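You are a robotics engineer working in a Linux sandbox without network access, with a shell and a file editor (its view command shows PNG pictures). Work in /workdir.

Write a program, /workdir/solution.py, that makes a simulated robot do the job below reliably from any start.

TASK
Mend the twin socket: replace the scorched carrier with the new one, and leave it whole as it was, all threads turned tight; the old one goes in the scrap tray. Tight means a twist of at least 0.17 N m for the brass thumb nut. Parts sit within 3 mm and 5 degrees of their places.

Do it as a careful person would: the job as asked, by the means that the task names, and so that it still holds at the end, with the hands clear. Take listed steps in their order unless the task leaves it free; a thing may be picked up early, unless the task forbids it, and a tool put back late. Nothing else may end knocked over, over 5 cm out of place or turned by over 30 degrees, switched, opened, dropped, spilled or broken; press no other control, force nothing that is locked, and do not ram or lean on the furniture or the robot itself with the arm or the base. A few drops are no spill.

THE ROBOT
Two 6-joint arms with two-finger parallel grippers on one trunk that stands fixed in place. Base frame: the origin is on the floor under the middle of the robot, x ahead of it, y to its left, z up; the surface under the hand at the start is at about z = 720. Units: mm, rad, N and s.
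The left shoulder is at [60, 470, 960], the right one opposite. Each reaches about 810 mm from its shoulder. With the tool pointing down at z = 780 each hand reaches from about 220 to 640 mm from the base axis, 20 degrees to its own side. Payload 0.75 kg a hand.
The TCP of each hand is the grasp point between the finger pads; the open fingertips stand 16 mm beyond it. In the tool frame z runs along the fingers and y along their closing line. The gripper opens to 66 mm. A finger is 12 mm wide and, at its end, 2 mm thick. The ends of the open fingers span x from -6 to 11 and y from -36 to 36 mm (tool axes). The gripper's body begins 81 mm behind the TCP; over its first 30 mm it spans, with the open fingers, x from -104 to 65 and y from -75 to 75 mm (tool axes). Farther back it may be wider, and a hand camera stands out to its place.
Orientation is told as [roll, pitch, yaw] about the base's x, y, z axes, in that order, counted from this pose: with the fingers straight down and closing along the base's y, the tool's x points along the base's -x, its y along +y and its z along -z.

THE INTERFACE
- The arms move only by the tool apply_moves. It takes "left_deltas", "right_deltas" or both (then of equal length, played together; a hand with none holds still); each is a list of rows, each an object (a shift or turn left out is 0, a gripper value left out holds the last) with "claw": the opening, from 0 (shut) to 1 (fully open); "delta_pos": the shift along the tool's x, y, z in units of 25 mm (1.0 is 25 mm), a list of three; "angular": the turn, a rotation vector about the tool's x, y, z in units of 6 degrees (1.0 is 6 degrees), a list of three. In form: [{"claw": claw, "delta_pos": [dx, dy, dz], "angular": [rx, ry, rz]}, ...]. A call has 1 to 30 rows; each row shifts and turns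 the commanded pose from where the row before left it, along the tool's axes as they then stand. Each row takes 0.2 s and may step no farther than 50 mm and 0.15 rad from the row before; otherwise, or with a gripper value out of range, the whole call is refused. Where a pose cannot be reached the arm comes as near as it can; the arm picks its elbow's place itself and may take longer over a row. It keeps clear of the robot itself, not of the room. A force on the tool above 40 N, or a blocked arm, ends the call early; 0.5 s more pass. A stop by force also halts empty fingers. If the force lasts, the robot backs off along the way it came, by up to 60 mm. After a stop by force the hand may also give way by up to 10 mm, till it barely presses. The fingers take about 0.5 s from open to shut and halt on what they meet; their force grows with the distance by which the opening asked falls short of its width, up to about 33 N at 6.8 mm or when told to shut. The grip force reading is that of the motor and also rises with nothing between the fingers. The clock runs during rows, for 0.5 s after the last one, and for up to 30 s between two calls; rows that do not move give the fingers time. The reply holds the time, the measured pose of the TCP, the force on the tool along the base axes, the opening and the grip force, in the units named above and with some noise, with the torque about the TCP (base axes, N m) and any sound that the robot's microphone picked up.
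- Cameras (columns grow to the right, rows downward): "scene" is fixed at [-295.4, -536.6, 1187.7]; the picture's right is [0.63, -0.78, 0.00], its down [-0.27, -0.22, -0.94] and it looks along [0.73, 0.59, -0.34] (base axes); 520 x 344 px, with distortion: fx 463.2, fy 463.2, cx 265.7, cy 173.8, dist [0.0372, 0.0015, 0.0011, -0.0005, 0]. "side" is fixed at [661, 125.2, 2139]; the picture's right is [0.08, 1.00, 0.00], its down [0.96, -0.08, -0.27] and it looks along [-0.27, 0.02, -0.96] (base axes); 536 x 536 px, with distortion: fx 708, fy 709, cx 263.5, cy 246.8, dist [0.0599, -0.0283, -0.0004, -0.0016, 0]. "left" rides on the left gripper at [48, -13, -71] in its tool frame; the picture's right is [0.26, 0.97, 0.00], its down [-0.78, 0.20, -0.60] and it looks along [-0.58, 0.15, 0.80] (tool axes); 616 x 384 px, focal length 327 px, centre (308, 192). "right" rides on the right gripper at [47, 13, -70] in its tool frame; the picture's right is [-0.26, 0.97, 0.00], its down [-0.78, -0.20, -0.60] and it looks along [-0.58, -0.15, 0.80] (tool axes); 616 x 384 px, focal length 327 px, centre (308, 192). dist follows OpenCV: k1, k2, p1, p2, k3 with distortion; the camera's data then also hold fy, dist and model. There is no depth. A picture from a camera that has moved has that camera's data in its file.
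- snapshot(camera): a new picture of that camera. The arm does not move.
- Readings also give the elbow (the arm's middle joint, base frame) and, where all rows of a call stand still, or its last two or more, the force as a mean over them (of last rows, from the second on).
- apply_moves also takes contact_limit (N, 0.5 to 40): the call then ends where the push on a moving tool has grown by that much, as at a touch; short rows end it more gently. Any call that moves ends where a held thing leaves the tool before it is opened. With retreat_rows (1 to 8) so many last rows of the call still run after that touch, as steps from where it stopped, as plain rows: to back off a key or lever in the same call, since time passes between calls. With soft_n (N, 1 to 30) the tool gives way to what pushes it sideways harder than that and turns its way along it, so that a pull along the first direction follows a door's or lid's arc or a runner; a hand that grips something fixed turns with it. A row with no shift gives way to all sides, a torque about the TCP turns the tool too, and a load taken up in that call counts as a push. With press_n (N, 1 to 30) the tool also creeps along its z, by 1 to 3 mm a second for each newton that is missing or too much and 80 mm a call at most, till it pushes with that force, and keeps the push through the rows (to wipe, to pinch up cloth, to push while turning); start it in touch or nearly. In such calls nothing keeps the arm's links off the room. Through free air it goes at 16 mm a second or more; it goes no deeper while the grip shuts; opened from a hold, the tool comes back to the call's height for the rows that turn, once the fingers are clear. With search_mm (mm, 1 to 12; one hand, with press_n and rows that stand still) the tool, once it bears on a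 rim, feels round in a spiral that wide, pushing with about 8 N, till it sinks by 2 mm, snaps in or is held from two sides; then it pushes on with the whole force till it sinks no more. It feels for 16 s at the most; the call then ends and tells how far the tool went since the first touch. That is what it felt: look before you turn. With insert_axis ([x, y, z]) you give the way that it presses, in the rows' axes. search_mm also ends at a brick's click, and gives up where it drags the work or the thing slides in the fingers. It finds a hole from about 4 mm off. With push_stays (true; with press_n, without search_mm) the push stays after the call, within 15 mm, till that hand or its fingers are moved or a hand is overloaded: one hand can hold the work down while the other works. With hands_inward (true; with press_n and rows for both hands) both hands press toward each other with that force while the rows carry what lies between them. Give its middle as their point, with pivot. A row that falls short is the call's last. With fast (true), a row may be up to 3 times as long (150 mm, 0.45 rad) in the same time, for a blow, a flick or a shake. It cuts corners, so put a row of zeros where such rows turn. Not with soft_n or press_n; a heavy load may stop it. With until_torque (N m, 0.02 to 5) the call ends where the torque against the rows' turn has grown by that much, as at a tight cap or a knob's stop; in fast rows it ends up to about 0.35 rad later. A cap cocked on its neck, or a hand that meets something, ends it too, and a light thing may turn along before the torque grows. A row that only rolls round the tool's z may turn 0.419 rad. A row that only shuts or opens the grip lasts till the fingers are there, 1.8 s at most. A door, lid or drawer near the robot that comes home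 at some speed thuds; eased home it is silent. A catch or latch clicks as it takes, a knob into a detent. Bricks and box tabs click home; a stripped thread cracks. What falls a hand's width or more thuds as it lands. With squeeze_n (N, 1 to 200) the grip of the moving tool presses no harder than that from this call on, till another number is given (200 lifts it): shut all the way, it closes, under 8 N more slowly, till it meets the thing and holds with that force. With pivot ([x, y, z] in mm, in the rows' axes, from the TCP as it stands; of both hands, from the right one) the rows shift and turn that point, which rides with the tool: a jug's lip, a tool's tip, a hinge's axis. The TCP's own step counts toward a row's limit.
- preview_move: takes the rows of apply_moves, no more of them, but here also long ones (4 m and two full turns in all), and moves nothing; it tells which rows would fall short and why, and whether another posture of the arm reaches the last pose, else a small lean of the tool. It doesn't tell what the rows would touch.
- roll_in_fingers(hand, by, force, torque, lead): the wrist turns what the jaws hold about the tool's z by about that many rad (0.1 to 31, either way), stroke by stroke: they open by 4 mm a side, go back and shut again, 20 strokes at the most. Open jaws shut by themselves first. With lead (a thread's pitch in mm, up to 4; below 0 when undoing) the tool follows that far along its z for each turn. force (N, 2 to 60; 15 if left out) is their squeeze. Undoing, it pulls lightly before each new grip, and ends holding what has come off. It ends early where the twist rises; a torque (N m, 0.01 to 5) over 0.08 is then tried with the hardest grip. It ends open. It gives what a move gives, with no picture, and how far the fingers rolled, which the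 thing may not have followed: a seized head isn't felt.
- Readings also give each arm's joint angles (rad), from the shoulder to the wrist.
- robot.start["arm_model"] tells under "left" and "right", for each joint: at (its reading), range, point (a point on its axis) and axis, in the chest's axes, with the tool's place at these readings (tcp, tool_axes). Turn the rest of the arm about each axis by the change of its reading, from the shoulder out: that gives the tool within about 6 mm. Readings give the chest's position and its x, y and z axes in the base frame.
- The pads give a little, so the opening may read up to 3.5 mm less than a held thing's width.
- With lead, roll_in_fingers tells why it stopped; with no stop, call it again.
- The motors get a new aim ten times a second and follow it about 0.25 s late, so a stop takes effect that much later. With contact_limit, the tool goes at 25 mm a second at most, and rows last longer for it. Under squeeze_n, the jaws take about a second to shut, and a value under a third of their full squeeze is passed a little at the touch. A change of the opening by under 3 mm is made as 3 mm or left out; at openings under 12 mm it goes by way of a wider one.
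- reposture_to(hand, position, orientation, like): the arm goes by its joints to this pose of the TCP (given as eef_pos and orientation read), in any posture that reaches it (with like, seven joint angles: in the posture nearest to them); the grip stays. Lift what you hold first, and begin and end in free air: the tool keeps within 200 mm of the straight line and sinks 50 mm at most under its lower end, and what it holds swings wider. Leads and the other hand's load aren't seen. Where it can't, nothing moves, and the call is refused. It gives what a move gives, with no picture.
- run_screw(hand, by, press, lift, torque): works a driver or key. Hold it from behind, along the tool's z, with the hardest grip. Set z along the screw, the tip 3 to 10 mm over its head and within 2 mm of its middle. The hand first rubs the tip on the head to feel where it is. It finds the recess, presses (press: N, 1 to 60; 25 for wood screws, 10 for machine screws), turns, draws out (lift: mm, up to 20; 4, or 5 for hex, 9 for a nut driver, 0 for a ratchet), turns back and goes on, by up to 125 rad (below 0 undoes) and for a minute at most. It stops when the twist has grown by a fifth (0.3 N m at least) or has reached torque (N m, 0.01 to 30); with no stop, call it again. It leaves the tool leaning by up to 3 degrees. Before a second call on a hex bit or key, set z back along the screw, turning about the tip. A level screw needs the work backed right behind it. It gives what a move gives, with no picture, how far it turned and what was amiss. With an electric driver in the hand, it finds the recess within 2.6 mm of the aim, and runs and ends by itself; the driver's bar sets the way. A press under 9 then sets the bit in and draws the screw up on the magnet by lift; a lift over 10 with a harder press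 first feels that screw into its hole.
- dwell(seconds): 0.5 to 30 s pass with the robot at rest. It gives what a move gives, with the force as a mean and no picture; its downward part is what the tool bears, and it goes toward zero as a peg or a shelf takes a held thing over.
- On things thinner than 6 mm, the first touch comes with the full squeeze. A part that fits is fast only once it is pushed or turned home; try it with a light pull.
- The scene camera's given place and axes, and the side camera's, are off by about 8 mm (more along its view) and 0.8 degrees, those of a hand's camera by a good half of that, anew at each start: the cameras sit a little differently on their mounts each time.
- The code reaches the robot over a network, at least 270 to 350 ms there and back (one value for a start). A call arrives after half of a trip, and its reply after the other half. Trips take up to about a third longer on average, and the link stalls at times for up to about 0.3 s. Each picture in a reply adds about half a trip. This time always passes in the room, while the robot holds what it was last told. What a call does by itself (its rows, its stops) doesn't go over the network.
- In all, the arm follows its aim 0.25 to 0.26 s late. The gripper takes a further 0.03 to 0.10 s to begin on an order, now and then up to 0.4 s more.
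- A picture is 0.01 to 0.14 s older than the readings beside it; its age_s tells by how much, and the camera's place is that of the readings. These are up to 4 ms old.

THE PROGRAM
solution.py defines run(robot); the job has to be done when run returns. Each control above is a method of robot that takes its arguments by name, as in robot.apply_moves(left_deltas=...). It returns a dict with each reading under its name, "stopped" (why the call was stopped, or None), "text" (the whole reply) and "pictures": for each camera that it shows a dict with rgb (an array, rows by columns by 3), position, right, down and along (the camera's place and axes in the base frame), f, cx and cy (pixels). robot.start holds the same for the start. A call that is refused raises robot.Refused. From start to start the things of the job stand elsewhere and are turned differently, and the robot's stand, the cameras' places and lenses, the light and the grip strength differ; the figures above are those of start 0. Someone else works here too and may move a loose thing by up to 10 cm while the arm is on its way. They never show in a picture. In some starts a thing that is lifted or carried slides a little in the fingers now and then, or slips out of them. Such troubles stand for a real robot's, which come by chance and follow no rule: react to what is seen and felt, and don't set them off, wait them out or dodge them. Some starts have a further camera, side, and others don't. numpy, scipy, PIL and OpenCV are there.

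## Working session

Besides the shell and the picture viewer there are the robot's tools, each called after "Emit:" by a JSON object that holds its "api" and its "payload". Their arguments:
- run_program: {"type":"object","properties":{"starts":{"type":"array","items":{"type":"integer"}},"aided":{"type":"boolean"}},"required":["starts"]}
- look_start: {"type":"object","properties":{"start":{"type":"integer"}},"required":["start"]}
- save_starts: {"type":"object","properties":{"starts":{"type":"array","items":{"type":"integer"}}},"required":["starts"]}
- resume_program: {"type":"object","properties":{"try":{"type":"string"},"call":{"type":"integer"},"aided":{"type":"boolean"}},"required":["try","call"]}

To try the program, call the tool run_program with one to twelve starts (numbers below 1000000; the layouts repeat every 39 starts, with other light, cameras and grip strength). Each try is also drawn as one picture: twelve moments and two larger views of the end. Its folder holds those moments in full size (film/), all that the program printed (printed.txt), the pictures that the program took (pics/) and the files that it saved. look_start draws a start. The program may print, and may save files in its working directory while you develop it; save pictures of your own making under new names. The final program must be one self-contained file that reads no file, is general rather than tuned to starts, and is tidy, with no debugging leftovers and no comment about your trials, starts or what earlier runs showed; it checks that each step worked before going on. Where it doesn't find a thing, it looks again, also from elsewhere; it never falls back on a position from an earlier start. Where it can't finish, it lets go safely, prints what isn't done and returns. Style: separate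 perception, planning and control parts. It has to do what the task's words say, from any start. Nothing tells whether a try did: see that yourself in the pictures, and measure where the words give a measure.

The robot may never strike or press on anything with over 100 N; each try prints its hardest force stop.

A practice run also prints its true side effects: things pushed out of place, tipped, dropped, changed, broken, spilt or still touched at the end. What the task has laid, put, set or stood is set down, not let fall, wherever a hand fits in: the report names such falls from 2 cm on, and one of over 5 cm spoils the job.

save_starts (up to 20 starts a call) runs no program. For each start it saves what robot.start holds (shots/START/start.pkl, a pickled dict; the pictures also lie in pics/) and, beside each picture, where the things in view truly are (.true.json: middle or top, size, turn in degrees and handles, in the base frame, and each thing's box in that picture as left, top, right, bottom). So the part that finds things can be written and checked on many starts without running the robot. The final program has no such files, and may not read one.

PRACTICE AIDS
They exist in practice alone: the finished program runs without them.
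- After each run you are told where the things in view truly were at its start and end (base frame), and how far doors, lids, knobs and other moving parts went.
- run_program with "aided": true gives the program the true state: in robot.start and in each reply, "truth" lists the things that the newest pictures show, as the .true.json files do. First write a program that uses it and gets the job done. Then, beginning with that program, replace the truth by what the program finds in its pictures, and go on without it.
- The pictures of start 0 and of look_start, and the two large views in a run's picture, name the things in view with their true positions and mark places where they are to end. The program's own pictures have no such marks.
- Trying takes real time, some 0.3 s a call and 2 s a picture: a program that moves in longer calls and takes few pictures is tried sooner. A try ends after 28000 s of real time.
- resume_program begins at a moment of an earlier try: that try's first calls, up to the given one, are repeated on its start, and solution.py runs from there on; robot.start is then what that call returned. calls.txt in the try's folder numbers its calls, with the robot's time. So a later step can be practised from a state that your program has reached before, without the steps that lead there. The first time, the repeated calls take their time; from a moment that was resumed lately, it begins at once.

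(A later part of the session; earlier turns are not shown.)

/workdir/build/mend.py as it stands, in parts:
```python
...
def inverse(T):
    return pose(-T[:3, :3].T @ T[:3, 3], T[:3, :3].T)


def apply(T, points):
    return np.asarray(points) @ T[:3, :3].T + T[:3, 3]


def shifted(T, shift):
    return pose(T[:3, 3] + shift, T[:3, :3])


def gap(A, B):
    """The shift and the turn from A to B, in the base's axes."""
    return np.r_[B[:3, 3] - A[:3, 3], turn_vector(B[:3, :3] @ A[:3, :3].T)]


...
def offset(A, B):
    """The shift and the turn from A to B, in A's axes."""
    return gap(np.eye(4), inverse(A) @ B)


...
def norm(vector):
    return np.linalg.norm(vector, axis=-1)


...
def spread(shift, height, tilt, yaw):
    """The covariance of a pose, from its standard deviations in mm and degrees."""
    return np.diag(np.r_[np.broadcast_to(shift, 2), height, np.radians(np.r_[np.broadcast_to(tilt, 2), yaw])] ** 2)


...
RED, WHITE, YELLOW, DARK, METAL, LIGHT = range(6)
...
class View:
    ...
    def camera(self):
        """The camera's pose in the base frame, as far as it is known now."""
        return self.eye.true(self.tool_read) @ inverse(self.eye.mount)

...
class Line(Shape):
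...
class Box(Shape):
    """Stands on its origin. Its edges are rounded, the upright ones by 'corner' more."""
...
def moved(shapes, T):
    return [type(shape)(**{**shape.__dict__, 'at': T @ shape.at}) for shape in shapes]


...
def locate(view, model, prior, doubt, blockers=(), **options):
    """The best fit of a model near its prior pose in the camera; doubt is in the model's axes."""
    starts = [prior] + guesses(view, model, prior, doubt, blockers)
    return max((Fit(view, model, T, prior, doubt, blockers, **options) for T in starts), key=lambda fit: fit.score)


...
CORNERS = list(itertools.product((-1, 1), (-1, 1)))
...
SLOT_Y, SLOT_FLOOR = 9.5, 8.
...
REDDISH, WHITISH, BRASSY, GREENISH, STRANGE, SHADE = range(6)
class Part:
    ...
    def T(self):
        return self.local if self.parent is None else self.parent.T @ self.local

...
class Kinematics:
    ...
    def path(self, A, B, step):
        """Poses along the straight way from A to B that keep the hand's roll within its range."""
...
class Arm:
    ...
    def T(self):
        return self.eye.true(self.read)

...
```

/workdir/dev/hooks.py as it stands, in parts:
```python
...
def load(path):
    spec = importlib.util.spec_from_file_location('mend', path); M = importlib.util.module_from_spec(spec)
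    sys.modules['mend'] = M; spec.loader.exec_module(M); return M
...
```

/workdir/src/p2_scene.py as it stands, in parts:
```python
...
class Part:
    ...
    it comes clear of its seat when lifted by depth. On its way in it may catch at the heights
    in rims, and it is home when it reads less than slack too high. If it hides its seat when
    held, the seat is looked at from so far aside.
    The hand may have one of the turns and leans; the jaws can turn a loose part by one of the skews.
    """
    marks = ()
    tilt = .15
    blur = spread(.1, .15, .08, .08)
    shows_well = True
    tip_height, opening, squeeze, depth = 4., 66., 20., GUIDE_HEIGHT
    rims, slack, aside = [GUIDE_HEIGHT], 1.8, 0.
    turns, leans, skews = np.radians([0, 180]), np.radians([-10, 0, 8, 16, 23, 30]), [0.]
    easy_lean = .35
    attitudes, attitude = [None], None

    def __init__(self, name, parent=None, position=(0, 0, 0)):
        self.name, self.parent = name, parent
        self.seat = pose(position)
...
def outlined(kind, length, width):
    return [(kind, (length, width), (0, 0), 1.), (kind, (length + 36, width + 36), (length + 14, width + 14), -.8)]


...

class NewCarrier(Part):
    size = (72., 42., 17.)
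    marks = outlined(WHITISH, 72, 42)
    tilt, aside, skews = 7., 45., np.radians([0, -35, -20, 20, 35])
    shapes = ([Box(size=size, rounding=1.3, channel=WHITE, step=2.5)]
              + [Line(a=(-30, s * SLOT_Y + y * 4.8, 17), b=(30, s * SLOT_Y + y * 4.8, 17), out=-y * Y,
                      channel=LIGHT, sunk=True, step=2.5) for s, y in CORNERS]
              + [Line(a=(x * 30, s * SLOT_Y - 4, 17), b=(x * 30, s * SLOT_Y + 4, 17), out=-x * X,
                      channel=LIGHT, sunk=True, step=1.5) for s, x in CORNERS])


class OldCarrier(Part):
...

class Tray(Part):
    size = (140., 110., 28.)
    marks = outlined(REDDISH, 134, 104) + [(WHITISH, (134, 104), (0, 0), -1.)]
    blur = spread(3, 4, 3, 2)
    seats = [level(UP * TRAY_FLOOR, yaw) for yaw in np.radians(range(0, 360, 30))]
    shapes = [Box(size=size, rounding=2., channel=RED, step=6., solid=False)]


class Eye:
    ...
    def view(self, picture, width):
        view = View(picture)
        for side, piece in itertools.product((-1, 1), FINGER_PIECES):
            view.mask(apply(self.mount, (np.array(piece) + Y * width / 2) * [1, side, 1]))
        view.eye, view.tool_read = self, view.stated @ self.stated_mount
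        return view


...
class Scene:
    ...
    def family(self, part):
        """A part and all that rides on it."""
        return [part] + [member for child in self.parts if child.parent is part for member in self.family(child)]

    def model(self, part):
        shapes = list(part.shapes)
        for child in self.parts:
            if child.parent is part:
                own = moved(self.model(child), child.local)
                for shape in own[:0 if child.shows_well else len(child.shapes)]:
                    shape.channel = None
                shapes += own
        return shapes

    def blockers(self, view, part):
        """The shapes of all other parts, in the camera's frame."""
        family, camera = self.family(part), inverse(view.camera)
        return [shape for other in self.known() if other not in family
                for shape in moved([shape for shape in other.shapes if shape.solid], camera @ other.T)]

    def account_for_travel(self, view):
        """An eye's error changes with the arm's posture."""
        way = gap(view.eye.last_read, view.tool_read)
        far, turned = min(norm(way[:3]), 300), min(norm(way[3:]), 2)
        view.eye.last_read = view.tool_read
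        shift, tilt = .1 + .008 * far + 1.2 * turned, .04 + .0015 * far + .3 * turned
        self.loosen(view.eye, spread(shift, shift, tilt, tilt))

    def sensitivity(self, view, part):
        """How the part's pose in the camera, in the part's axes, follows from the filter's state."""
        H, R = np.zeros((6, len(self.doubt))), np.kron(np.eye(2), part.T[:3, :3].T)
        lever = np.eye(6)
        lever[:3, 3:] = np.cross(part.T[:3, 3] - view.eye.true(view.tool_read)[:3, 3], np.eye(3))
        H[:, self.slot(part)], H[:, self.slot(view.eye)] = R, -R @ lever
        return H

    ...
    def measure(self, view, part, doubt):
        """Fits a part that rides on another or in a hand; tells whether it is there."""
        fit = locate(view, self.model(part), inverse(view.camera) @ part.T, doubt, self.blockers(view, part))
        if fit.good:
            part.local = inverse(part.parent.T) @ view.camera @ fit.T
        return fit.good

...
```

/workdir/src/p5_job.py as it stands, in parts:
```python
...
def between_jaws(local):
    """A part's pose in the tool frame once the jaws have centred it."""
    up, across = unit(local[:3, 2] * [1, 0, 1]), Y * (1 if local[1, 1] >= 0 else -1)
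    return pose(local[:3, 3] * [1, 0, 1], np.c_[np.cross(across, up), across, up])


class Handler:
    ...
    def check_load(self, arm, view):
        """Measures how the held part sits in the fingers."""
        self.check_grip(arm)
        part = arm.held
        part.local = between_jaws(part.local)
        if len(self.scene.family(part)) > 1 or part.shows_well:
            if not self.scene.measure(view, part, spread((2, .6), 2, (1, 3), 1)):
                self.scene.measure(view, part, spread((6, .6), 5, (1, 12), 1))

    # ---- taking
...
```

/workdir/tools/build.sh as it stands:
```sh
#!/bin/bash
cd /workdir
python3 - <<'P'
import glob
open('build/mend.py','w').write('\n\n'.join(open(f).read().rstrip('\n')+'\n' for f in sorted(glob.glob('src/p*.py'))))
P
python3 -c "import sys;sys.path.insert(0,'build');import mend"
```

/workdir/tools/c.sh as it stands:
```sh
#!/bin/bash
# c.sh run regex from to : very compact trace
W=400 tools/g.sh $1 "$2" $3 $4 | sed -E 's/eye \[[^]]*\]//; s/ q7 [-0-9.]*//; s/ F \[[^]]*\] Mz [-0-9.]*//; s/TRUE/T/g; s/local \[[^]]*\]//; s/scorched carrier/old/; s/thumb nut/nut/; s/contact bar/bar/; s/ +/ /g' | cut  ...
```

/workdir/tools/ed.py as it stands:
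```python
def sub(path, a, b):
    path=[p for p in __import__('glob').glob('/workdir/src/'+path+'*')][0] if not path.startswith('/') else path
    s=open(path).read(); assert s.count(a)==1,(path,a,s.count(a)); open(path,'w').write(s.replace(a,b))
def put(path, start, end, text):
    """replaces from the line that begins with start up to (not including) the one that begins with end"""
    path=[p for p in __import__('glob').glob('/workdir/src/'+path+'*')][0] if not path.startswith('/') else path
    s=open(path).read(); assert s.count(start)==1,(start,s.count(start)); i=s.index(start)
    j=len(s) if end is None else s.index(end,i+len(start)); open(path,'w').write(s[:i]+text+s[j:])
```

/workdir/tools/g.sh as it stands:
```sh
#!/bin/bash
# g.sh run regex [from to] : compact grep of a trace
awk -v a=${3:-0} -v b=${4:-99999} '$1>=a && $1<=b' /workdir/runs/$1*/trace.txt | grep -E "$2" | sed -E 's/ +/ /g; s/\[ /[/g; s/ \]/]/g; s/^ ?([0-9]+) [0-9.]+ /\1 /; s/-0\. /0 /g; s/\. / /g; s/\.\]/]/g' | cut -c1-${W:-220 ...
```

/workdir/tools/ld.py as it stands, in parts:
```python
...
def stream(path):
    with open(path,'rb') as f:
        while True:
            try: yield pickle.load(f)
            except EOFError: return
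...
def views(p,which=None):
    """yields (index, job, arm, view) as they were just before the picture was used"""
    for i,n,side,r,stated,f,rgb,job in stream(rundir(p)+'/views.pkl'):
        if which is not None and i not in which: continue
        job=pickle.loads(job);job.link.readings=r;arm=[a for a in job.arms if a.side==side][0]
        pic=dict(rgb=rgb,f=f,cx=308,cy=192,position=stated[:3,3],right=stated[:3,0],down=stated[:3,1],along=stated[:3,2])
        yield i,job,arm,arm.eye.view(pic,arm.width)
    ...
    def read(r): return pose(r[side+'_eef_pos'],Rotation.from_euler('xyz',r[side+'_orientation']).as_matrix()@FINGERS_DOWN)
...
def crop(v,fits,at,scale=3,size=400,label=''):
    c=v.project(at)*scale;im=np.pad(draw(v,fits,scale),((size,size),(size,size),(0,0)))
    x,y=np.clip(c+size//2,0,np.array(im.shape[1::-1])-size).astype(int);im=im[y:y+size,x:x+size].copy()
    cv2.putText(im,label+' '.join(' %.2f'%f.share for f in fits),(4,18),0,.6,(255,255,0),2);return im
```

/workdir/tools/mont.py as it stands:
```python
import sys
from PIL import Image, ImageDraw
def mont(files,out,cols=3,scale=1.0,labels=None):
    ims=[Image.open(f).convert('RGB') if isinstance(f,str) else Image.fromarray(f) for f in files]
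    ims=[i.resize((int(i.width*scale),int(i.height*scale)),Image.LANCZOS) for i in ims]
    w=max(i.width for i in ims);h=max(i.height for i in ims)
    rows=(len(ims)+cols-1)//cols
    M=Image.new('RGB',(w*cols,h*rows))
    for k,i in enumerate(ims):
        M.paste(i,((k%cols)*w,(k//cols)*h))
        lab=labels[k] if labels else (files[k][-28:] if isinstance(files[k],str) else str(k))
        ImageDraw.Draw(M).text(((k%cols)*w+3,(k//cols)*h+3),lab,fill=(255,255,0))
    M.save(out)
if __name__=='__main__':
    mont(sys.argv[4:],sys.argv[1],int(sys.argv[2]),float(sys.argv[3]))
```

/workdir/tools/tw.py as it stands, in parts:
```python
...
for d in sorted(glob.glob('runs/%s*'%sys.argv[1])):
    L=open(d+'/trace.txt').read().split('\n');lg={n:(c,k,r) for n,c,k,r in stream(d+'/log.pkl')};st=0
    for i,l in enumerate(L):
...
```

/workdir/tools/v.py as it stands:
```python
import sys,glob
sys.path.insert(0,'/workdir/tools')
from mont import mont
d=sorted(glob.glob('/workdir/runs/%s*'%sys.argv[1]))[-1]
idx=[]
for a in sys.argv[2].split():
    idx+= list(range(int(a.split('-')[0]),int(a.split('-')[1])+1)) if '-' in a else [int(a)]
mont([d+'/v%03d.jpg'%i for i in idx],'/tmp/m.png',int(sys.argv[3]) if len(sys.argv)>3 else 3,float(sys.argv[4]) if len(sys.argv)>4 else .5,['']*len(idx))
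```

```bash
cd /workdir && cat tools/ld.py; tools/c.sh 040_start192 "track scorched|search scorched|TROUBLE|STEP" 0 9999 | head -50; tools/c.sh 040_start192 " look " 0 9999 | tail -45 | cut -c1-50 | tr '\n' ';'
```

```text
import sys,pickle,glob,time
sys.path.insert(0,'/workdir/dev');sys.path.insert(0,'/workdir/tools')
import hooks
M=hooks.load('/workdir/build/mend.py');globals().update({k:v for k,v in vars(M).items() if not k.startswith('__')})
from mont import mont
np.set_printoptions(precision=1,suppress=True,linewidth=220)
def rundir(p): return sorted(glob.glob('/workdir/runs/%s*'%p))[-1]
def stream(path):
    with open(path,'rb') as f:
        while True:
            try: yield pickle.load(f)
            except EOFError: return
def log(p): return list(stream(rundir(p)+'/log.pkl'))
def views(p,which=None):
    """yields (index, job, arm, view) as they were just before the picture was used"""
    for i,n,side,r,stated,f,rgb,job in stream(rundir(p)+'/views.pkl'):
        if which is not None and i not in which: continue
        job=pickle.loads(job);job.link.readings=r;arm=[a for a in job.arms if a.side==side][0]
        pic=dict(rgb=rgb,f=f,cx=308,cy=192,position=stated[:3,3],right=stated[:3,0],down=stated[:3,1],along=stated[:3,2])
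        yield i,job,arm,arm.eye.view(pic,arm.width)
def draw(v,fits,scale=1.5,label=''):
    im=cv2.resize(v.rgb.astype(np.uint8),None,fx=scale,fy=scale,interpolation=cv2.INTER_CUBIC)
    for f in fits:
        label+=' %.2f'%f.share
        if not f.count: continue
        for uv,h in zip(v.project(apply(f.T,f.outline.points)),f.hit):
            x,y=((uv+.5)*scale).astype(int);im[max(y,0):max(y+2,0),max(x,0):max(x+2,0)]=(0,200,255) if h>.4 else (255,0,255)
    cv2.putText(im,label,(4,18),0,.6,(255,255,0),2)
    return im
def commands(L,side,K,cmd=None):
    """per call: commanded joints of each row, joints read before and after"""
    out=[];q=None
    def read(r): return pose(r[side+'_eef_pos'],Rotation.from_euler('xyz',r[side+'_orientation']).as_matrix()@FINGERS_DOWN)
    for n,c,k,r in L:
        if 'time_s' not in r: continue
        qa=K.solve(read(r),np.array(r[side+'_joint angles'])[K.JOINTS]);rows=[];q=qa if q is None else q
        if c=='reposture_to' and k['hand']==side: cmd=pose(k['position'],Rotation.from_euler('xyz',k['orientation']).as_matrix()@FINGERS_DOWN);rows=[K.solve(cmd,qa)]
        elif c=='apply_moves' and side+'_deltas' in k and cmd is not None:
            qq=q
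            for row in k[side+'_deltas']:
                cmd=nudged(cmd,np.r_[np.array(row.get('delta_pos',[0,0,0]))*25,np.array(row.get('angular',[0,0,0]))*np.radians(6)]);qq=K.solve(cmd,qq);rows.append(qq)
            if r['stopped']: cmd=read(r)
        if rows: out.append((n,np.array(rows),q,qa,r,k))
        q=qa
    return out
from scipy.spatial import cKDTree
def calibrate(build,par,free,data,iters=4,psd=1.5):
    """data: dicts with V, prior, doubt, blockers"""
    par=dict(par);p0=dict(par)
    for it in range(iters):
        for d in data:
            Md=build(par)
            f=locate(d['V'],Md,d['prior'],d['doubt'],d.get('blockers',()),swell=.3)
            d['T']=f.T;d['fit']=f
        if not free: break
        H=np.eye(len(free))/psd**2;g=-np.array([par[k]-p0[k] for k in free])/psd**2
        for d in data:
            V=d['V'];O=Outline(V,build(par),d['T'],d.get('blockers',()))
            if len(O.points)<10: continue
            at,cl=O.peaks(V,6);like=cl*np.exp(-.5*(at/(3.5 if it<iters-2 else 1.3))**2);j=like.argmax(1);w=like.max(1)*O.weight;a=at[np.arange(len(j)),j]
            def shift(p,T):
                Q=Outline(V,build(p),T,(),margin=-50);t=cKDTree(np.c_[Q.uv,Q.shape*1e3,Q.normal*20]);dist,i=t.query(np.c_[O.uv,O.shape*1e3,O.normal*20])
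                return np.where(dist<15,((Q.uv[i]-O.uv)*Q.normal[i]).sum(1),0)
            J=[np.clip(shift({**par,k:par[k]+.05},d['T'])/.05,-8,8) for k in free]
            e=np.r_[[.05]*3,[5e-4]*3]
            Jp=[((V.project(apply(nudged(d['T'],np.eye(6)[k]*e[k]),O.points))-O.uv)*O.normal).sum(1)/e[k] for k in range(6)]
            Jb=[np.array([0,1,0,-1,0,1.])[O.channel],np.isin(O.channel,(YELLOW,METAL))*1.]
            A=np.array(J+Jp+Jb).T;Hh=(A.T*w)@A/2;gg=A.T@(w*a)/2;n=len(free);P=np.linalg.inv(d['doubt'])
            Hh[n:n+6,n:n+6]+=P;gg[n:n+6]-=P@offset(d['prior'],d['T']);Hh[-2:,-2:]+=np.eye(2)/.3**2;K=Hh[:n,n:]@np.linalg.inv(Hh[n:,n:])
            H+=Hh[:n,:n]-K@Hh[n:,:n];g+=gg[:n]-K@gg[n:]
        for k,dx in zip(free,np.linalg.solve(H,g)):par[k]+=dx
    if free: print({k:(round(float(par[k]),2),round(float(s),2)) for k,s in zip(free,np.sqrt(np.diag(np.linalg.inv(H))))})
    print('share',[round(d['fit'].share,2) for d in data])
    return par
def crop(v,fits,at,scale=3,size=400,label=''):
    c=v.project(at)*scale;im=np.pad(draw(v,fits,scale),((size,size),(size,size),(0,0)))
    x,y=np.clip(c+size//2,0,np.array(im.shape[1::-1])-size).astype(int);im=im[y:y+size,x:x+size].copy()
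    cv2.putText(im,label+' '.join(' %.2f'%f.share for f in fits),(4,18),0,.6,(255,255,0),2);return im
0 === STEP 0 call 0 real 1 cpu 1
30 === STEP 1 call 30 real 91 cpu 13
56 === STEP 2 call 56 real 137 cpu 17
157 === STEP 3 call 157 real 354 cpu 20
245 === STEP 4 call 245 real 538 cpu 23
278 === STEP 5 call 278 real 593 cpu 25
310 track old ok 0.65/298 d [0.3 0 0 0 0.1 -0] T [289, 9, 728] y-176 t0 err [0 2.1 0.5] -1.0
310 === STEP 6 call 310 real 647 cpu 29
358 === STEP 7 call 358 real 716 cpu 32
363 track old ok 0.69/218 d [0.2 0 0 -0.2 -0.3 0] 
366 track old ok 0.63/200 d [0 0 0 -0.1 0 0] T [289, 9, 728] y-176 t0 err [0.7 2.1 0.5] -0.5
390 === STEP 8 call 390 real 769 cpu 36
395 track old ok 0.71/152 d [0.1 -0.3 0 0 0 0] 
398 track old ok 0.70/168 d [-0.1 0.1 0 0.1 0.1 -0.1] T [289, 9, 728] y-176 t0 err [0.7 1.9 0.5] -0.6
429 === STEP 9 call 429 real 825 cpu 40
434 track old FAIL 0.44/92 d [0 0 0 0 0 0] 
437 search old ok 0.28/94 d [-0.9 1.3 0.1 0.3 0.3 1] T [289, 8, 728] y-176 t0 err [-0.1 4.1 0.6] 0.4
437 !!! TROUBLE the old was not where it had been
440 track old ok 0.59/94 d [-0.3 -0.6 0 0 0 -0.4] T [289, 8, 728] y-176 t0 err [-0.3 3.5 0.6] -0.0
443 track old FAIL 0.45/94 d [0 0 0 0 0 0] T [289, 8, 728] y-176 t0 err [-0.3 3.5 0.6] -0.0
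446 search old ok 0.33/94 d [-0.5 2.3 0 0 0 0.3] T [289, 8, 728] y-176 t0 err [-0.9 5.8 0.6] 0.3
446 !!! TROUBLE the old was not where it had been
449 track old ok 0.56/74 d [1.2 -1.5 0 0 0 0] T [289, 8, 728] y-176 t0 err [0.4 4.4 0.6] 0.3
452 track old FAIL 0.49/94 d [0 0 0 0 0 0] T [289, 8, 728] y-176 t0 err [0.4 4.4 0.6] 0.3
455 search old ok 0.29/94 d [2.1 2.6 0 0 0 0.5] T [289, 8, 728] y-176 t0 err [2.3 7.2 0.6] 0.9
455 !!! TROUBLE the old was not where it had been
462 track old ok 0.67/64 d [0.2 -4.9 0 0 0 -0.6] T [289, 8, 728] y-176 t0 err [3 2.3 0.6] 0.3
473 track old ok 0.70/65 d [1.5 -1.2 0 0 0 -0.1] T [255, 6, 728] y-176 t0 err [2.5 2 0.6] 0.2
473 !!! TROUBLE the old had to be dragged clear
478 track old FAIL 0.47/90 d [0 0 0 0 0 0] T [255, 6, 728] y-176 t0 err [2.5 2 0.6] 0.2
481 search old ok 0.42/73 d [-0.7 0.7 0 0 0 -0.2] T [255, 6, 728] y-176 t0 err [1.7 2.6 0.6] -0.0
481 !!! TROUBLE the old was not where it had been
484 track old ok 0.63/94 d [-0.7 -0.5 0 0 0 -0.3] T [255, 6, 728] y-176 t0 err [1 2.1 0.6] -0.3
488 track old FAIL 0.46/94 d [0 0 0 0 0 0] T [255, 6, 728] y-176 t0 err [1 2.1 0.6] -0.3
491 search old ok 0.19/70 d [0.4 1.6 0 0 0 0.4] T [255, 6, 728] y-176 t0 err [1.4 3.8 0.6] 0.1
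491 !!! TROUBLE the old was not where it had been
494 track old ok 0.68/94 d [-1.1 -1.5 0 0 0 -0.2] T [255, 6, 728] y-176 t0 err [0.4 2.2 0.6] -0.1
497 track old ok 0.62/94 d [1.3 0.7 0 0 0 0.2] T [255, 6, 728] y-176 t0 err [1.6 3 0.6] 0.2
513 !!! TROUBLE the fingers did not shut on the old
521 track old ok 0.75/79 d [2.9 -0.3 0 0 0 -9.5] T [257, 7, 728] y174 t0 err [2.6 1.9 0.5] 0.6
534 track old ok 0.71/61 d [-1.3 -1.4 0 0 0 0.4] T [289, 22, 728] y175 t0 err [2.5 1.8 0.6] 0.1
534 !!! TROUBLE the old had to be dragged clear
540 track old FAIL 0.40/94 d [0 0 0 0 0 0] T [289, 22, 728] y175 t0 err [2.5 1.8 0.6] 0.1
543 search old ok 0.34/94 d [1.4 2.2 0 0 0 0.4] T [289, 22, 728] y175 t0 err [4.1 3.9 0.6] 0.5
543 !!! TROUBLE the old was not where it had been
546 track old ok 0.58/72 d [-0.4 -0.5 0 0 0 0] T [289, 22, 728] y175 t0 err [3.7 3.4 0.6] 0.5
550 track old FAIL 0.48/94 d [0 0 0 0 0 0] T [289, 22, 728] y175 t0 err [3.7 3.4 0.6] 0.5
553 search old ok 0.28/94 d [2.5 2.4 0 0 0 0.5] T [289, 22, 728] y175 t0 err [6.5 5.6 0.6] 1.1
553 !!! TROUBLE the old was not where it had been
553 === STEP 10 call 553 real 998 cpu 55
302 look 36 l at [289.3 13.8 759.8] w 41.6;310 look 37 l at [289.2 13 769.9] w 56.8;316 look 38 l at [393.9 336.6 786.5] w 56.8;318 look 39 l at [392.9 337.5 759.3] w 56.8;332 look 40 l at [391.3 338 752.1] w 41.6;340 look 41 l at [419 122.3 778.7] w 41.6;343 look 42 l at [458 101.8 777] w 41.6;345 look 43 l at [458.8 101.1 770] w 41.6;358 look 44 l at [458.7 103.3 789] w 56.8;363 look 45 l at [289.3 2 800] w 14.5;366 look 46 l at [289.9 1.1 770.6] w 14.5;373 look 47 l at [290.3 1.8 773.5] w 6.9;378 look 48 l at [464.7 97.6 799.4] w 6.9;380 look 49 l at [465.2 96.5 789.8] w 6.9;390 look 50 l at [465.7 97.7 800.2] w 13.9;395 look 51 l at [290.8 20.6 799.5] w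 13.9;398 look 52 l at [289.8 19.7 770.1] w 13.9;408 look 53 l at [290.9 20.8 772.3] w 7.3;412 look 54 l at [450.1 109.8 801] w 7.3;415 look 55 l at [450.4 107.5 789.9] w 7.3;429 look 56 l at [450.6 107.6 801.5] w 14.2;434 look 57 r at [289.5 11.2 788.7] w 56.1;437 look 58 r at [269 -32.2 926.7] w 56.1;440 look 59 r at [290.5 11.5 789.4] w 56.1;443 look 60 r at [289.4 11.1 758.1] w 56.1;446 look 61 r at [269.8 -28.2 929.4] w 56.1;449 look 62 r at [286.9 13.5 790] w 56.1;452 look 63 r at [286.9 12.2 760.8] w 56.1;455 look 64 r at [269.9 -27 932.9] w 56.1;462 look 65 l at [299.6 15.8 794.8] w 66.0;473 look 66 l at [265.1 6.2 796.5] w 66.0;478 look 67 r at [257.9 8.3 788.9] w 56.1;481 look 68 r at [239.5 -33.5 930.5] w 56.1;484 look 69 r at [259.7 9.8 788.7] w 56.1;488 look 70 r at [257.3 8.7 758.1] w 56.1;491 look 71 r at [239.8 -33.7 929.5] w 56.1;494 look 72 r at [259 11.7 789.7] w 66.0;497 look 73 r at [256.2 7.1 759.2] w 66.0;521 look 74 l at [265.1 8.5 793.4] w 66.0;534 look 75 l at [304 18.4 797.1] w 66.0;540 look 76 r at [292.4 25.6 787.5] w 55.4;543 look 77 r at [272.5 -17.8 930.7] w 55.4;546 look 78 r at [291.7 27.1 790.2] w 55.4;550 look 79 r at [290.1 26 760.4] w 55.4;553 look 80 r at [271.9 -16.2 931.9] w 55.4;
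```

```bash
cd /workdir && python3 tools/v.py 040_start192 "57 58 60 67 76 65" 3 .6
```

```text
(no output)
```

View /tmp/m.png

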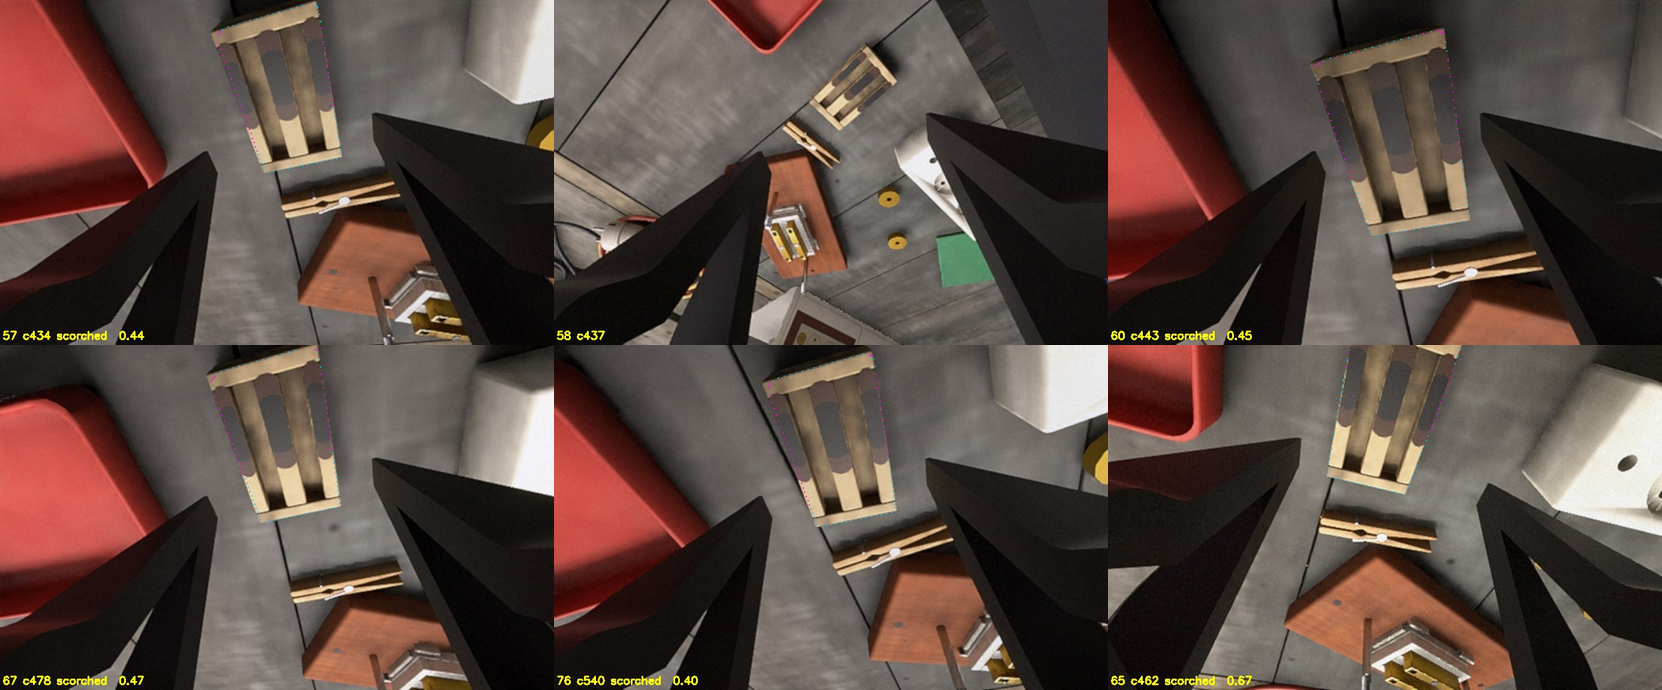

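```bash
cd /workdir && cat > tools/oldset.py <<'E'
exec(open('tools/ld.py').read())
import re,os
out=[]
for d in sorted(glob.glob('runs/0[234]*')):
    if not os.path.exists(d+'/views.pkl') or int(d[5:8])<24: continue
    L=open(d+'/trace.txt').read().split('\n');idx=set();last=None
    for l in L:
        if ' look ' in l: last=int(l.split()[3])
        if ' track scorched' in l or ' search scorched' in l: idx.add(last)
    if not idx: continue
    try:
        for row in stream(d+'/views.pkl'):
            if row[0] in idx:
                j=pickle.loads(row[-1])
                if j.scene.old.parent is None: out.append((d[5:],)+row)
    except Exception as e: print(d,repr(e)[:80])
print(len(out),len({o[0] for o in out}))
pickle.dump(out,open('/tmp/oldset.pkl','wb'))
E
python3 tools/oldset.py
```

```text
Traceback (most recent call last):
  File "/workdir/tools/oldset.py", line 8, in <module>
    if ' look ' in l: last=int(l.split()[3])
                           ~~~^^^^^^^^^^^^^^
ValueError: invalid literal for int() with base 10: 'by'
```

```bash
cd /workdir && sed -i "s/if ' look ' in l: last/if l.split()[2:3]==['look']: last/" tools/oldset.py && time python3 tools/oldset.py
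```

```text
514 64
real	0m26.752s
user	0m2.040s
sys	0m6.158s
```

```bash
cd /workdir && cat > tools/oldev.py <<'E'
exec(open('tools/ld.py').read())
rows=pickle.load(open('/tmp/oldset.pkl','rb'))
def mk(row):
    run,i,n,side,r,stated,f,rgb,job=row
    job=pickle.loads(job);job.link.readings=r;arm=[a for a in job.arms if a.side==side][0]
    pic=dict(rgb=rgb,f=f,cx=308,cy=192,position=stated[:3,3],right=stated[:3,0],down=stated[:3,1],along=stated[:3,2])
    return run,i,job,arm,arm.eye.view(pic,arm.width)
size=(72.,42.,17.)
def slots(ch,w=1.,ends=True,floor=False):
    s=[Line(a=(-30, s * SLOT_Y + y * 4.8, 17), b=(30, s * SLOT_Y + y * 4.8, 17), out=-y * Y,channel=ch, sunk=True, step=2.5,weight=w) for s, y in CORNERS]
    if ends: s+=[Line(a=(x * 30, s * SLOT_Y - 4, 17), b=(x * 30, s * SLOT_Y + 4, 17), out=-x * X,channel=ch, sunk=True, step=1.5,weight=w) for s, x in CORNERS]
    return s
def capends(ch):
    return [Box((x*33,0,0),size=(6,42,17),rounding=.4,channel=ch,step=2.) for x in (-1,1)]
MODELS={'now':[Box(size=size, rounding=.4, channel=YELLOW, step=2.5)],
 'metal':[Box(size=size, rounding=.4, channel=METAL, step=2.5)],
 'metal+slots':[Box(size=size, rounding=.4, channel=METAL, step=2.5)]+slots(METAL),
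 'yellow+slots':[Box(size=size, rounding=.4, channel=YELLOW, step=2.5)]+slots(METAL),
}
if __name__=='__main__':
  rng=np.random.default_rng(0);R={k:[] for k in MODELS};meta=[]
  bare=[]
  for k,row in enumerate(rows):
    j=pickle.loads(row[-1])
    if len(j.scene.family(j.scene.old))==1: bare.append(k)
  print(len(bare))
  for k in rng.permutation(bare)[:int(sys.argv[1])]:
    run,i,job,arm,v=mk(rows[k]);sc=job.scene;p=sc.old
    if not np.isfinite(p.T).all(): continue
    sc.account_for_travel(v);H=sc.sensitivity(v,p);doubt=2*H@sc.doubt@H.T+spread(.5,.5,.25,.25)+p.blur
    tr=[t for t in job.link.readings.get('truth',[]) if t['name']=='scorched carrier' and 'centre' in t]
    if tr and norm(np.array(tr[0]['centre'][:2])-p.T[:2,3])>15: continue
    B=sc.blockers(v,p);meta.append((run,i,k))
    ang=rng.uniform(0,6.28);wrong=shifted(p.T,75*np.array([np.cos(ang),np.sin(ang),0]))
    for name,m in MODELS.items():
        f=locate(v,m,inverse(v.camera)@p.T,doubt,B)
        g=locate(v,m,inverse(v.camera)@wrong,doubt+spread(15,0,0,8),B)
        far=norm(gap(v.camera@g.T,p.T)[:2])
        R[name].append((f.share,f.count,g.share*(g.count>=15)*(far>20),*offset(p.T,v.camera@f.T)[[0,1,5]]*[1,1,57]))
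  pickle.dump((R,meta),open('/tmp/oldev.pkl','wb'))
  np.set_printoptions(precision=2)
  for name,r in R.items():
    r=np.array(r);print(name,len(r),'true',np.percentile(r[:,0],[0,5,10,25,50,90]),'false',np.percentile(r[:,2],[50,75,90,95,100]),'sd',r[:,3:].std(0))
E
time python3 tools/oldev.py 120
```

```text
206
now 118 true [0.29 0.48 0.56 0.59 0.65 0.72] false [0.22 0.44 0.55 0.6  0.65] sd [3.74 3.69 0.86]
metal 118 true [0.58 0.62 0.64 0.7  0.73 0.8 ] false [0.32 0.48 0.57 0.61 0.73] sd [3.66 3.74 1.1 ]
metal+slots 118 true [0.48 0.65 0.68 0.72 0.75 0.81] false [0.18 0.35 0.5  0.56 0.62] sd [3.59 3.8  1.14]
yellow+slots 118 true [0.56 0.6  0.63 0.68 0.71 0.76] false [0.16 0.34 0.49 0.54 0.58] sd [3.84 3.64 1.18]
real	3m7.913s
user	3m4.933s
sys	0m2.974s
```

```bash
cd /workdir && cat > /tmp/q.py <<'E'
import sys;sys.argv=['x']
exec(open('tools/oldev.py').read().split("if __name__")[0])
R,meta=pickle.load(open('/tmp/oldev.pkl','rb'));a=np.array(R['metal+slots']);b=np.array(R['now'])
d=norm(a[:,3:5]-b[:,3:5]);print(np.percentile(d,[50,75,90,100]))
pick=list(np.argsort(a[:,0])[:4])+list(np.argsort(-d)[:4])
ims=[]
for q in pick:
    run,i,job,arm,v=mk(rows[meta[q][2]]);sc=job.scene;p=sc.old
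    sc.account_for_travel(v);H=sc.sensitivity(v,p);doubt=2*H@sc.doubt@H.T+spread(.5,.5,.25,.25)+p.blur
    f=locate(v,MODELS['metal+slots'],inverse(v.camera)@p.T,doubt,sc.blockers(v,p))
    ims.append(crop(v,[f],apply(f.T,UP*10),scale=2,size=400,label='%s %d'%(run[:3]+run[9:],i)));print(run,i,a[q],b[q])
cv2.imwrite('/tmp/m.png',np.vstack([np.hstack(ims[k:k+4]) for k in range(0,8,4)])[...,::-1])
E
python3 /tmp/q.py
```

```text
[0.2 0.3 0.4 4.6]
040_start181 86 [  0.5  28.    0.5 -34.4  31.6  -2.1] [  0.7  17.    0.5 -36.4  29.8  -4.6]
029_start0 54 [  0.6 200.    0.2   0.1  -0.4  -0.1] [ 0.6 84.   0.   0.2 -0.4 -0. ]
033_start67 55 [  0.6 177.    0.   -0.1  -0.5   0. ] [ 0.5 67.   0.1 -0.3 -0.4  0.2]
029_start6 55 [  0.6 200.    0.2   0.    0.4  -0.3] [ 0.6 84.   0.1  0.   0.3 -0. ]
040_start181 67 [  0.7 166.    0.2   5.6   7.6  -0.4] [ 0.5 59.   0.3  1.1  8.5 -2.4]
040_start192 74 [  0.8 221.    0.4   3.   -0.1  -9.9] [ 0.3 73.   0.2  4.4 -3.5 -2.6]
040_start192 76 [  0.7 221.    0.   -0.4   0.3   0.1] [ 0.4 94.   0.3  2.4  0.4 -0.3]
040_start181 86 [  0.5  28.    0.5 -34.4  31.6  -2.1] [  0.7  17.    0.5 -36.4  29.8  -4.6]
```

View /tmp/m.png

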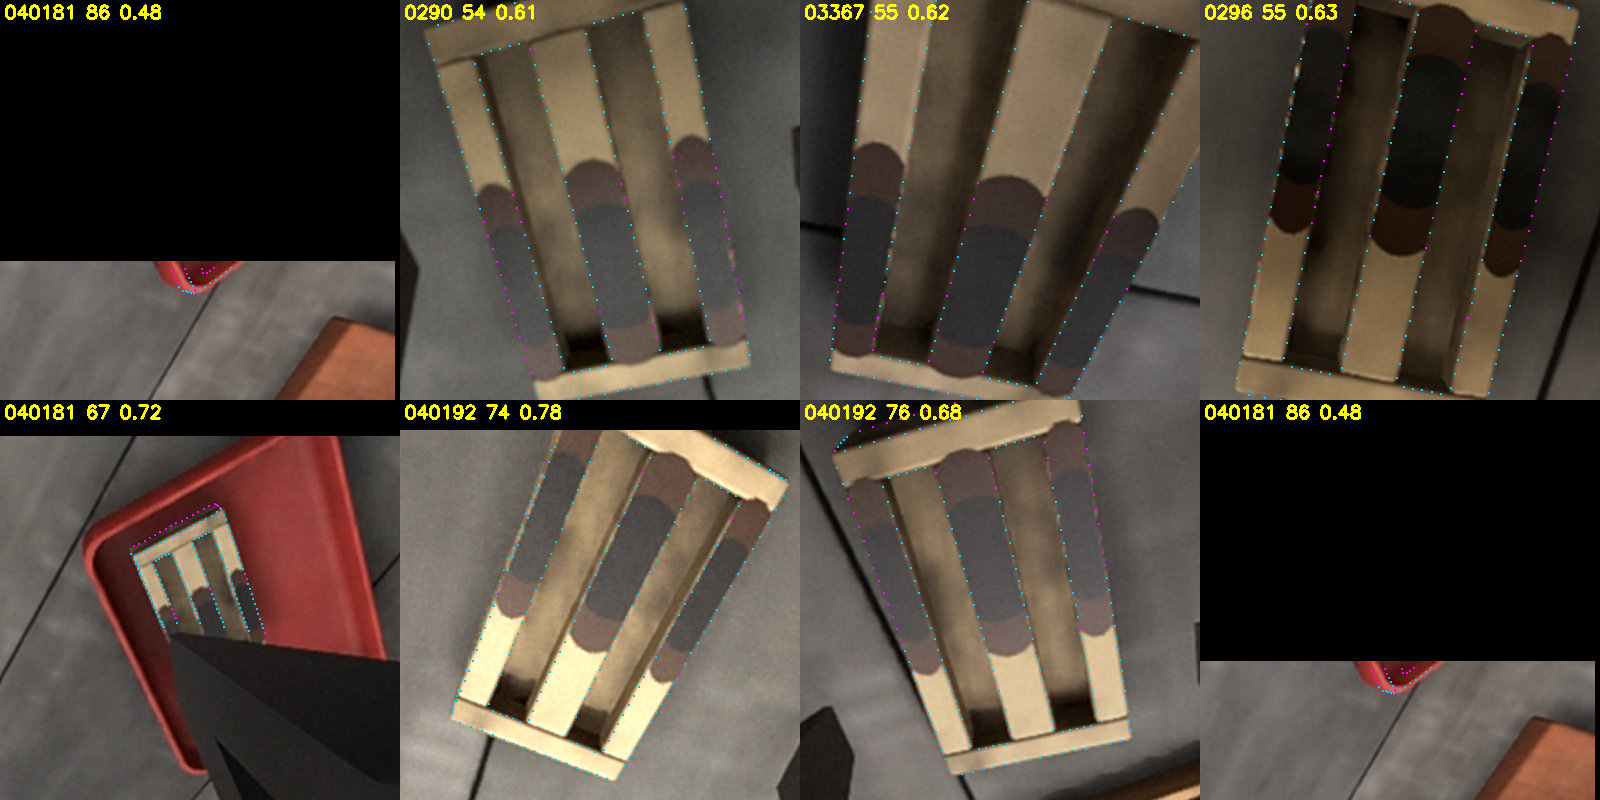

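```bash
cd /workdir && cat > /tmp/q.py <<'E'
exec(open('tools/ld.py').read())
import copy
size=(72.,42.,17.)
def slots(ch):
    return ([Line(a=(-30, s * SLOT_Y + y * 4.8, 17), b=(30, s * SLOT_Y + y * 4.8, 17), out=-y * Y,channel=ch, sunk=True, step=2.5) for s, y in CORNERS]
     +[Line(a=(x * 30, s * SLOT_Y - 4, 17), b=(x * 30, s * SLOT_Y + 4, 17), out=-x * X,channel=ch, sunk=True, step=1.5) for s, x in CORNERS])
A=OldCarrier.shapes;B=[Box(size=size, rounding=.4, channel=METAL, step=2.5)]+slots(METAL)
res={}
for run in ['040_start156','040_start162','040_start169','040_start173','040_start180','040_start189','040_start191','040_start193']:
  for i,j,a,v in views(run):
    sc=j.scene;old=sc.old;fam=len(sc.family(old))
    if a.held is old: kind='hand%d'%fam
    elif old.parent is sc.block and sc.cover.parent is None and norm(a.T[:2,3]-old.T[:2,3])<60: kind='block'
    elif old.parent is None and fam>1 and norm(a.T[:2,3]-old.T[:2,3])<60: kind='table%d'%fam
    else: continue
    out=[]
    for shapes,well in ((A,False),(B,True)):
        OldCarrier.shapes=shapes;OldCarrier.shows_well=well
        if kind[0]=='h':
            T=a.T@between_jaws(old.local);p=old;doubt=spread((2,.6),2,(1,3),1)
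        else:
            p=old.root;T=p.T;s2=copy.deepcopy(sc.doubt);l=a.eye.last_read;sc.account_for_travel(v);H=sc.sensitivity(v,p);doubt=2*H@sc.doubt@H.T+spread(.5,.5,.25,.25)+p.blur;sc.doubt=s2;a.eye.last_read=l
        f=locate(v,sc.model(p),inverse(v.camera)@T,doubt,sc.blockers(v,p));out.append(f)
    res.setdefault(kind,[]).append((out[0].share,out[1].share,out[0].count,out[1].count,*offset(out[0].T,out[1].T)*[1,1,1,57,57,57]))
np.set_printoptions(precision=2)
for k,r in res.items():
    r=np.array(r);print(k,len(r),'\n min',r.min(0),'\n med',np.median(r,0),'\n max',r.max(0))
E
time python3 /tmp/q.py
```

```text
block 16 
 min [  0.68   0.6  284.   439.    -0.3   -0.11  -0.61  -0.07  -0.18  -0.12] 
 med [  0.75   0.69 316.   492.     0.03   0.01  -0.3    0.01   0.    -0.04] 
 max [  0.87   0.79 340.   533.     0.25   0.13   0.14   0.13   0.11   0.05]
hand3 16 
 min [  0.51   0.54 254.   325.    -1.04  -0.63  -0.85  -1.18  -1.3   -0.38] 
 med [  0.62   0.62 264.   347.5   -0.08   0.02  -0.18  -0.04  -0.02  -0.01] 
 max [  0.75   0.73 271.   370.     0.88   0.37   0.35   0.77   1.32   0.33]
table3 24 
 min [  0.65   0.61 160.   207.    -0.36  -0.25  -1.09  -0.45  -0.86  -0.33] 
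 med [  0.71   0.7  207.5  292.    -0.01   0.15  -0.13   0.3   -0.06  -0.03] 
 max [  0.82   0.79 298.   397.     0.18   0.75   0.46   1.28   0.27   0.2 ]
table2 24 
 min [  0.61   0.6   77.   105.    -1.74  -0.62  -1.87  -1.02  -0.7   -0.41] 
 med [  0.72   0.72 134.   213.     0.03   0.1   -0.46   0.03  -0.02   0.03] 
 max [  0.8    0.8  169.   274.     0.44   0.72   0.43   0.89   0.95   0.78]
hand1 16 
 min [  0.3    0.66  61.   178.    -1.13  -0.83  -0.88  -0.56  -2.9   -1.44] 
 med [  0.64   0.7   69.5  193.    -0.05   0.03  -0.06   0.2   -0.2   -0.16] 
 max [  0.72   0.84  81.   209.     0.99   0.21   0.9    0.81   1.25   0.28]
real	1m4.622s
user	1m1.591s
sys	0m2.777s
```

```bash
cd /workdir && cat > /tmp/e.py <<'E'
exec(open('tools/ed.py').read())
put('p2','class NewCarrier(Part):','class Tray(Part):','''def slot_edges(channel):
    return ([Line(a=(-30, s * SLOT_Y + y * 4.8, 17), b=(30, s * SLOT_Y + y * 4.8, 17), out=-y * Y,
                  channel=channel, sunk=True, step=2.5) for s, y in CORNERS]
            + [Line(a=(x * 30, s * SLOT_Y - 4, 17), b=(x * 30, s * SLOT_Y + 4, 17), out=-x * X,
                    channel=channel, sunk=True, step=1.5) for s, x in CORNERS])


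class Carrier(Part):
    size, skews = (72., 42., 17.), np.radians([0, -35, -20, 20, 35])


class NewCarrier(Carrier):
    marks = outlined(WHITISH, 72, 42)
    tilt, aside = 7., 45.
    shapes = [Box(size=Carrier.size, rounding=1.3, channel=WHITE, step=2.5)] + slot_edges(LIGHT)


class OldCarrier(Carrier):
    marks = outlined(STRANGE, 72, 42)
    aside = 70.
    shapes = [Box(size=Carrier.size, rounding=.4, channel=METAL, step=2.5)] + slot_edges(METAL)


''')
sub('p2','    shows_well = True\n','')
put('p2','    def model(self, part):','    def blockers(','''    def model(self, part):
        return part.shapes + [shape for child in self.parts if child.parent is part for shape in moved(self.model(child), child.local)]

''')
sub('p5','''        if len(self.scene.family(part)) > 1 or part.shows_well:
            if not self.scene.measure(view, part, spread((2, .6), 2, (1, 3), 1)):
                self.scene.measure(view, part, spread((6, .6), 5, (1, 12), 1))
''','''        if not self.scene.measure(view, part, spread((2, .6), 2, (1, 3), 1)):
            self.scene.measure(view, part, spread((6, .6), 5, (1, 12), 1))
''')
E
python3 /tmp/e.py; grep -n "YELLOW" src/*; tools/build.sh
W=150 tools/c.sh 040_start176 "search|identify|attitudes|TROUBLE|STEP|STOP| look |track thumb" 640 800 | cut -c1-130 | head -70
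```

```text
src/p1_tracker.py:7:RED, WHITE, YELLOW, DARK, METAL, LIGHT = range(6)
src/p1_tracker.py:222:            blooms = np.c_[np.array([0, 1, 0, -1, 0, 1])[outline.channel], np.isin(outline.channel, (YELLOW, METAL))]
662 look 76 r at [444.7 -64.9 800.9] w 36.1
681 look 77 r at [445.4 -65.2 800.7] w 36.1
682 === STEP 12 call 682 real 1327 cpu 50
688 look 78 l at [337.8 141.9 784.8] w 36.0
688 track nut FAIL 0.13/70 d [0 0 0 0 0 0] T [412, 147, 726] y157 t0 err [-75.4 -3.6 0] -23.1
690 look 79 l at [308 177.9 930.3] w 36.0
690 search nut FAIL d [0 0 0 0 0 0] T [412, 147, 726] y157 t0 err [-75.4 -3.6 0] -23.1
693 look 80 l at [233.6 182.6 980] w 36.0
695 look 81 l at [330.8 251.3 980.2] w 36.0
697 look 82 l at [338.9 99.4 980.7] w 36.0
697 search nut FAIL d [0 0 0 0 0 0] T [412, 147, 726] y157 t0 err [-75.4 -3.6 0] -23.1
700 look 83 l at [187.7 308.4 1050.9] w 36.0
702 look 84 l at [202 55.9 1049.8] w 36.0
705 look 85 l at [364.1 174.7 1050.3] w 36.0
705 search nut FAIL d [0 0 0 0 0 0] T [412, 147, 726] y157 t0 err [-75.4 -3.6 0] -23.1
707 look 86 l at [159.4 268.6 1061.8] w 36.0
710 look 87 l at [260.5 268.7 1060] w 36.0
712 look 88 l at [360 270.1 1060.5] w 36.0
714 look 89 l at [450.9 270.1 1059.4] w 36.0
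718 look 90 r at [159.5 -229.6 1056.8] w 36.1
720 look 91 r at [260.2 -229.4 1059] w 36.1
722 look 92 r at [360.1 -228.9 1059.4] w 36.1
725 look 93 r at [450.2 -229.5 1059.8] w 36.1
725 search nut FAIL 0.38/100 d [0 0 0 0 0 0] T [412, 147, 726] y157 t0 err [-75.4 -3.6 0] -23.1
729 look 94 l at [160.4 188.6 1060.6] w 36.0
731 look 95 l at [259.5 188.7 1059.9] w 36.0
734 look 96 l at [359.1 190 1059.4] w 36.0
736 look 97 l at [450.6 188.7 1059.3] w 36.0
740 look 98 r at [160.2 -309.4 1059.6] w 36.1
742 look 99 r at [260.1 -309.7 1059.1] w 36.1
744 look 100 r at [360 -309.6 1060.6] w 36.1
747 look 101 r at [450.4 -309.7 1059.7] w 36.1
747 search nut ok 0.52/79 d [-78.5 -204.1 0.4 -2.9 10.8 30.3] A1 T [412, 147, 726] y157 t0 err [123.8 82 6.2] 7.3
751 look 102 l at [498.2 248.5 859.4] w 36.0
751 attitudes None:0,0,0,0 1:4,0,0,0 2:0,0,0,0
751 identify nut FAIL 0.32/102 d [0 0 0 0 0 0] A1 T [412, 147, 726] y157 t0 err [123.8 82 6.2] 7.3
751 !!! TROUBLE the nut was not where it had been
754 look 103 l at [532.2 229.8 794.5] w 39.0
754 track nut FAIL 0.47/78 d [0 0 0 0 0 0] A1 T [412, 147, 726] y157 t0 err [123.8 82 6.2] 7.3
757 look 104 l at [497.8 249.3 929.7] w 39.0
757 search nut FAIL 0.37/100 d [0 0 0 0 0 0] A1 T [412, 147, 726] y157 t0 err [123.8 82 6.2] 7.3
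759 look 105 l at [419.7 251.6 978.7] w 39.0
761 look 106 l at [526.4 323.1 981.6] w 39.0
764 look 107 l at [482.3 202.2 981] w 39.0
764 search nut FAIL 0.36/100 d [0 0 0 0 0 0] A1 T [412, 147, 726] y157 t0 err [123.8 82 6.2] 7.3
766 look 108 l at [374.9 372.6 1049.2] w 39.0
769 look 109 l at [384.9 130.3 1050.6] w 39.0
771 look 110 l at [515.9 266.2 1049.7] w 39.0
771 search nut FAIL 0.36/100 d [0 0 0 0 0 0] A1 T [412, 147, 726] y157 t0 err [123.8 82 6.2] 7.3
774 look 111 l at [160.1 270 1059.9] w 39.0
776 look 112 l at [260.2 268.1 1060.2] w 39.0
779 look 113 l at [360.3 269.2 1061] w 39.0
781 look 114 l at [449.8 268.8 1059.8] w 39.0
784 look 115 r at [158.8 -229.5 1059.9] w 36.1
787 look 116 r at [259.6 -228.4 1060.3] w 36.1
789 look 117 r at [360.1 -229.1 1060.6] w 36.1
791 look 118 r at [450.5 -229.9 1059.6] w 36.1
791 search nut ok 0.41/100 d [-85.2 126.1 -16.6 18 11.7 -57.4] A1 T [412, 147, 726] y157 t0 err [174.2 -58.8 5.6] -52.5
795 look 119 l at [463.5 174.3 859.1] w 39.0
795 attitudes None:0,0,0,0 1:0,0,0,0 2:0,0,0,0
795 identify nut FAIL 0.36/101 d [0 0 0 0 0 0] A1 T [412, 147, 726] y157 t0 err [174.2 -58.8 5.6] -52.5
795 !!! TROUBLE the nut was not where it had been
```

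```bash
cd /workdir && python3 tools/v.py 040_start176 "78 79 81 82 85 88" 3 .6
```

```text
(no output)
```

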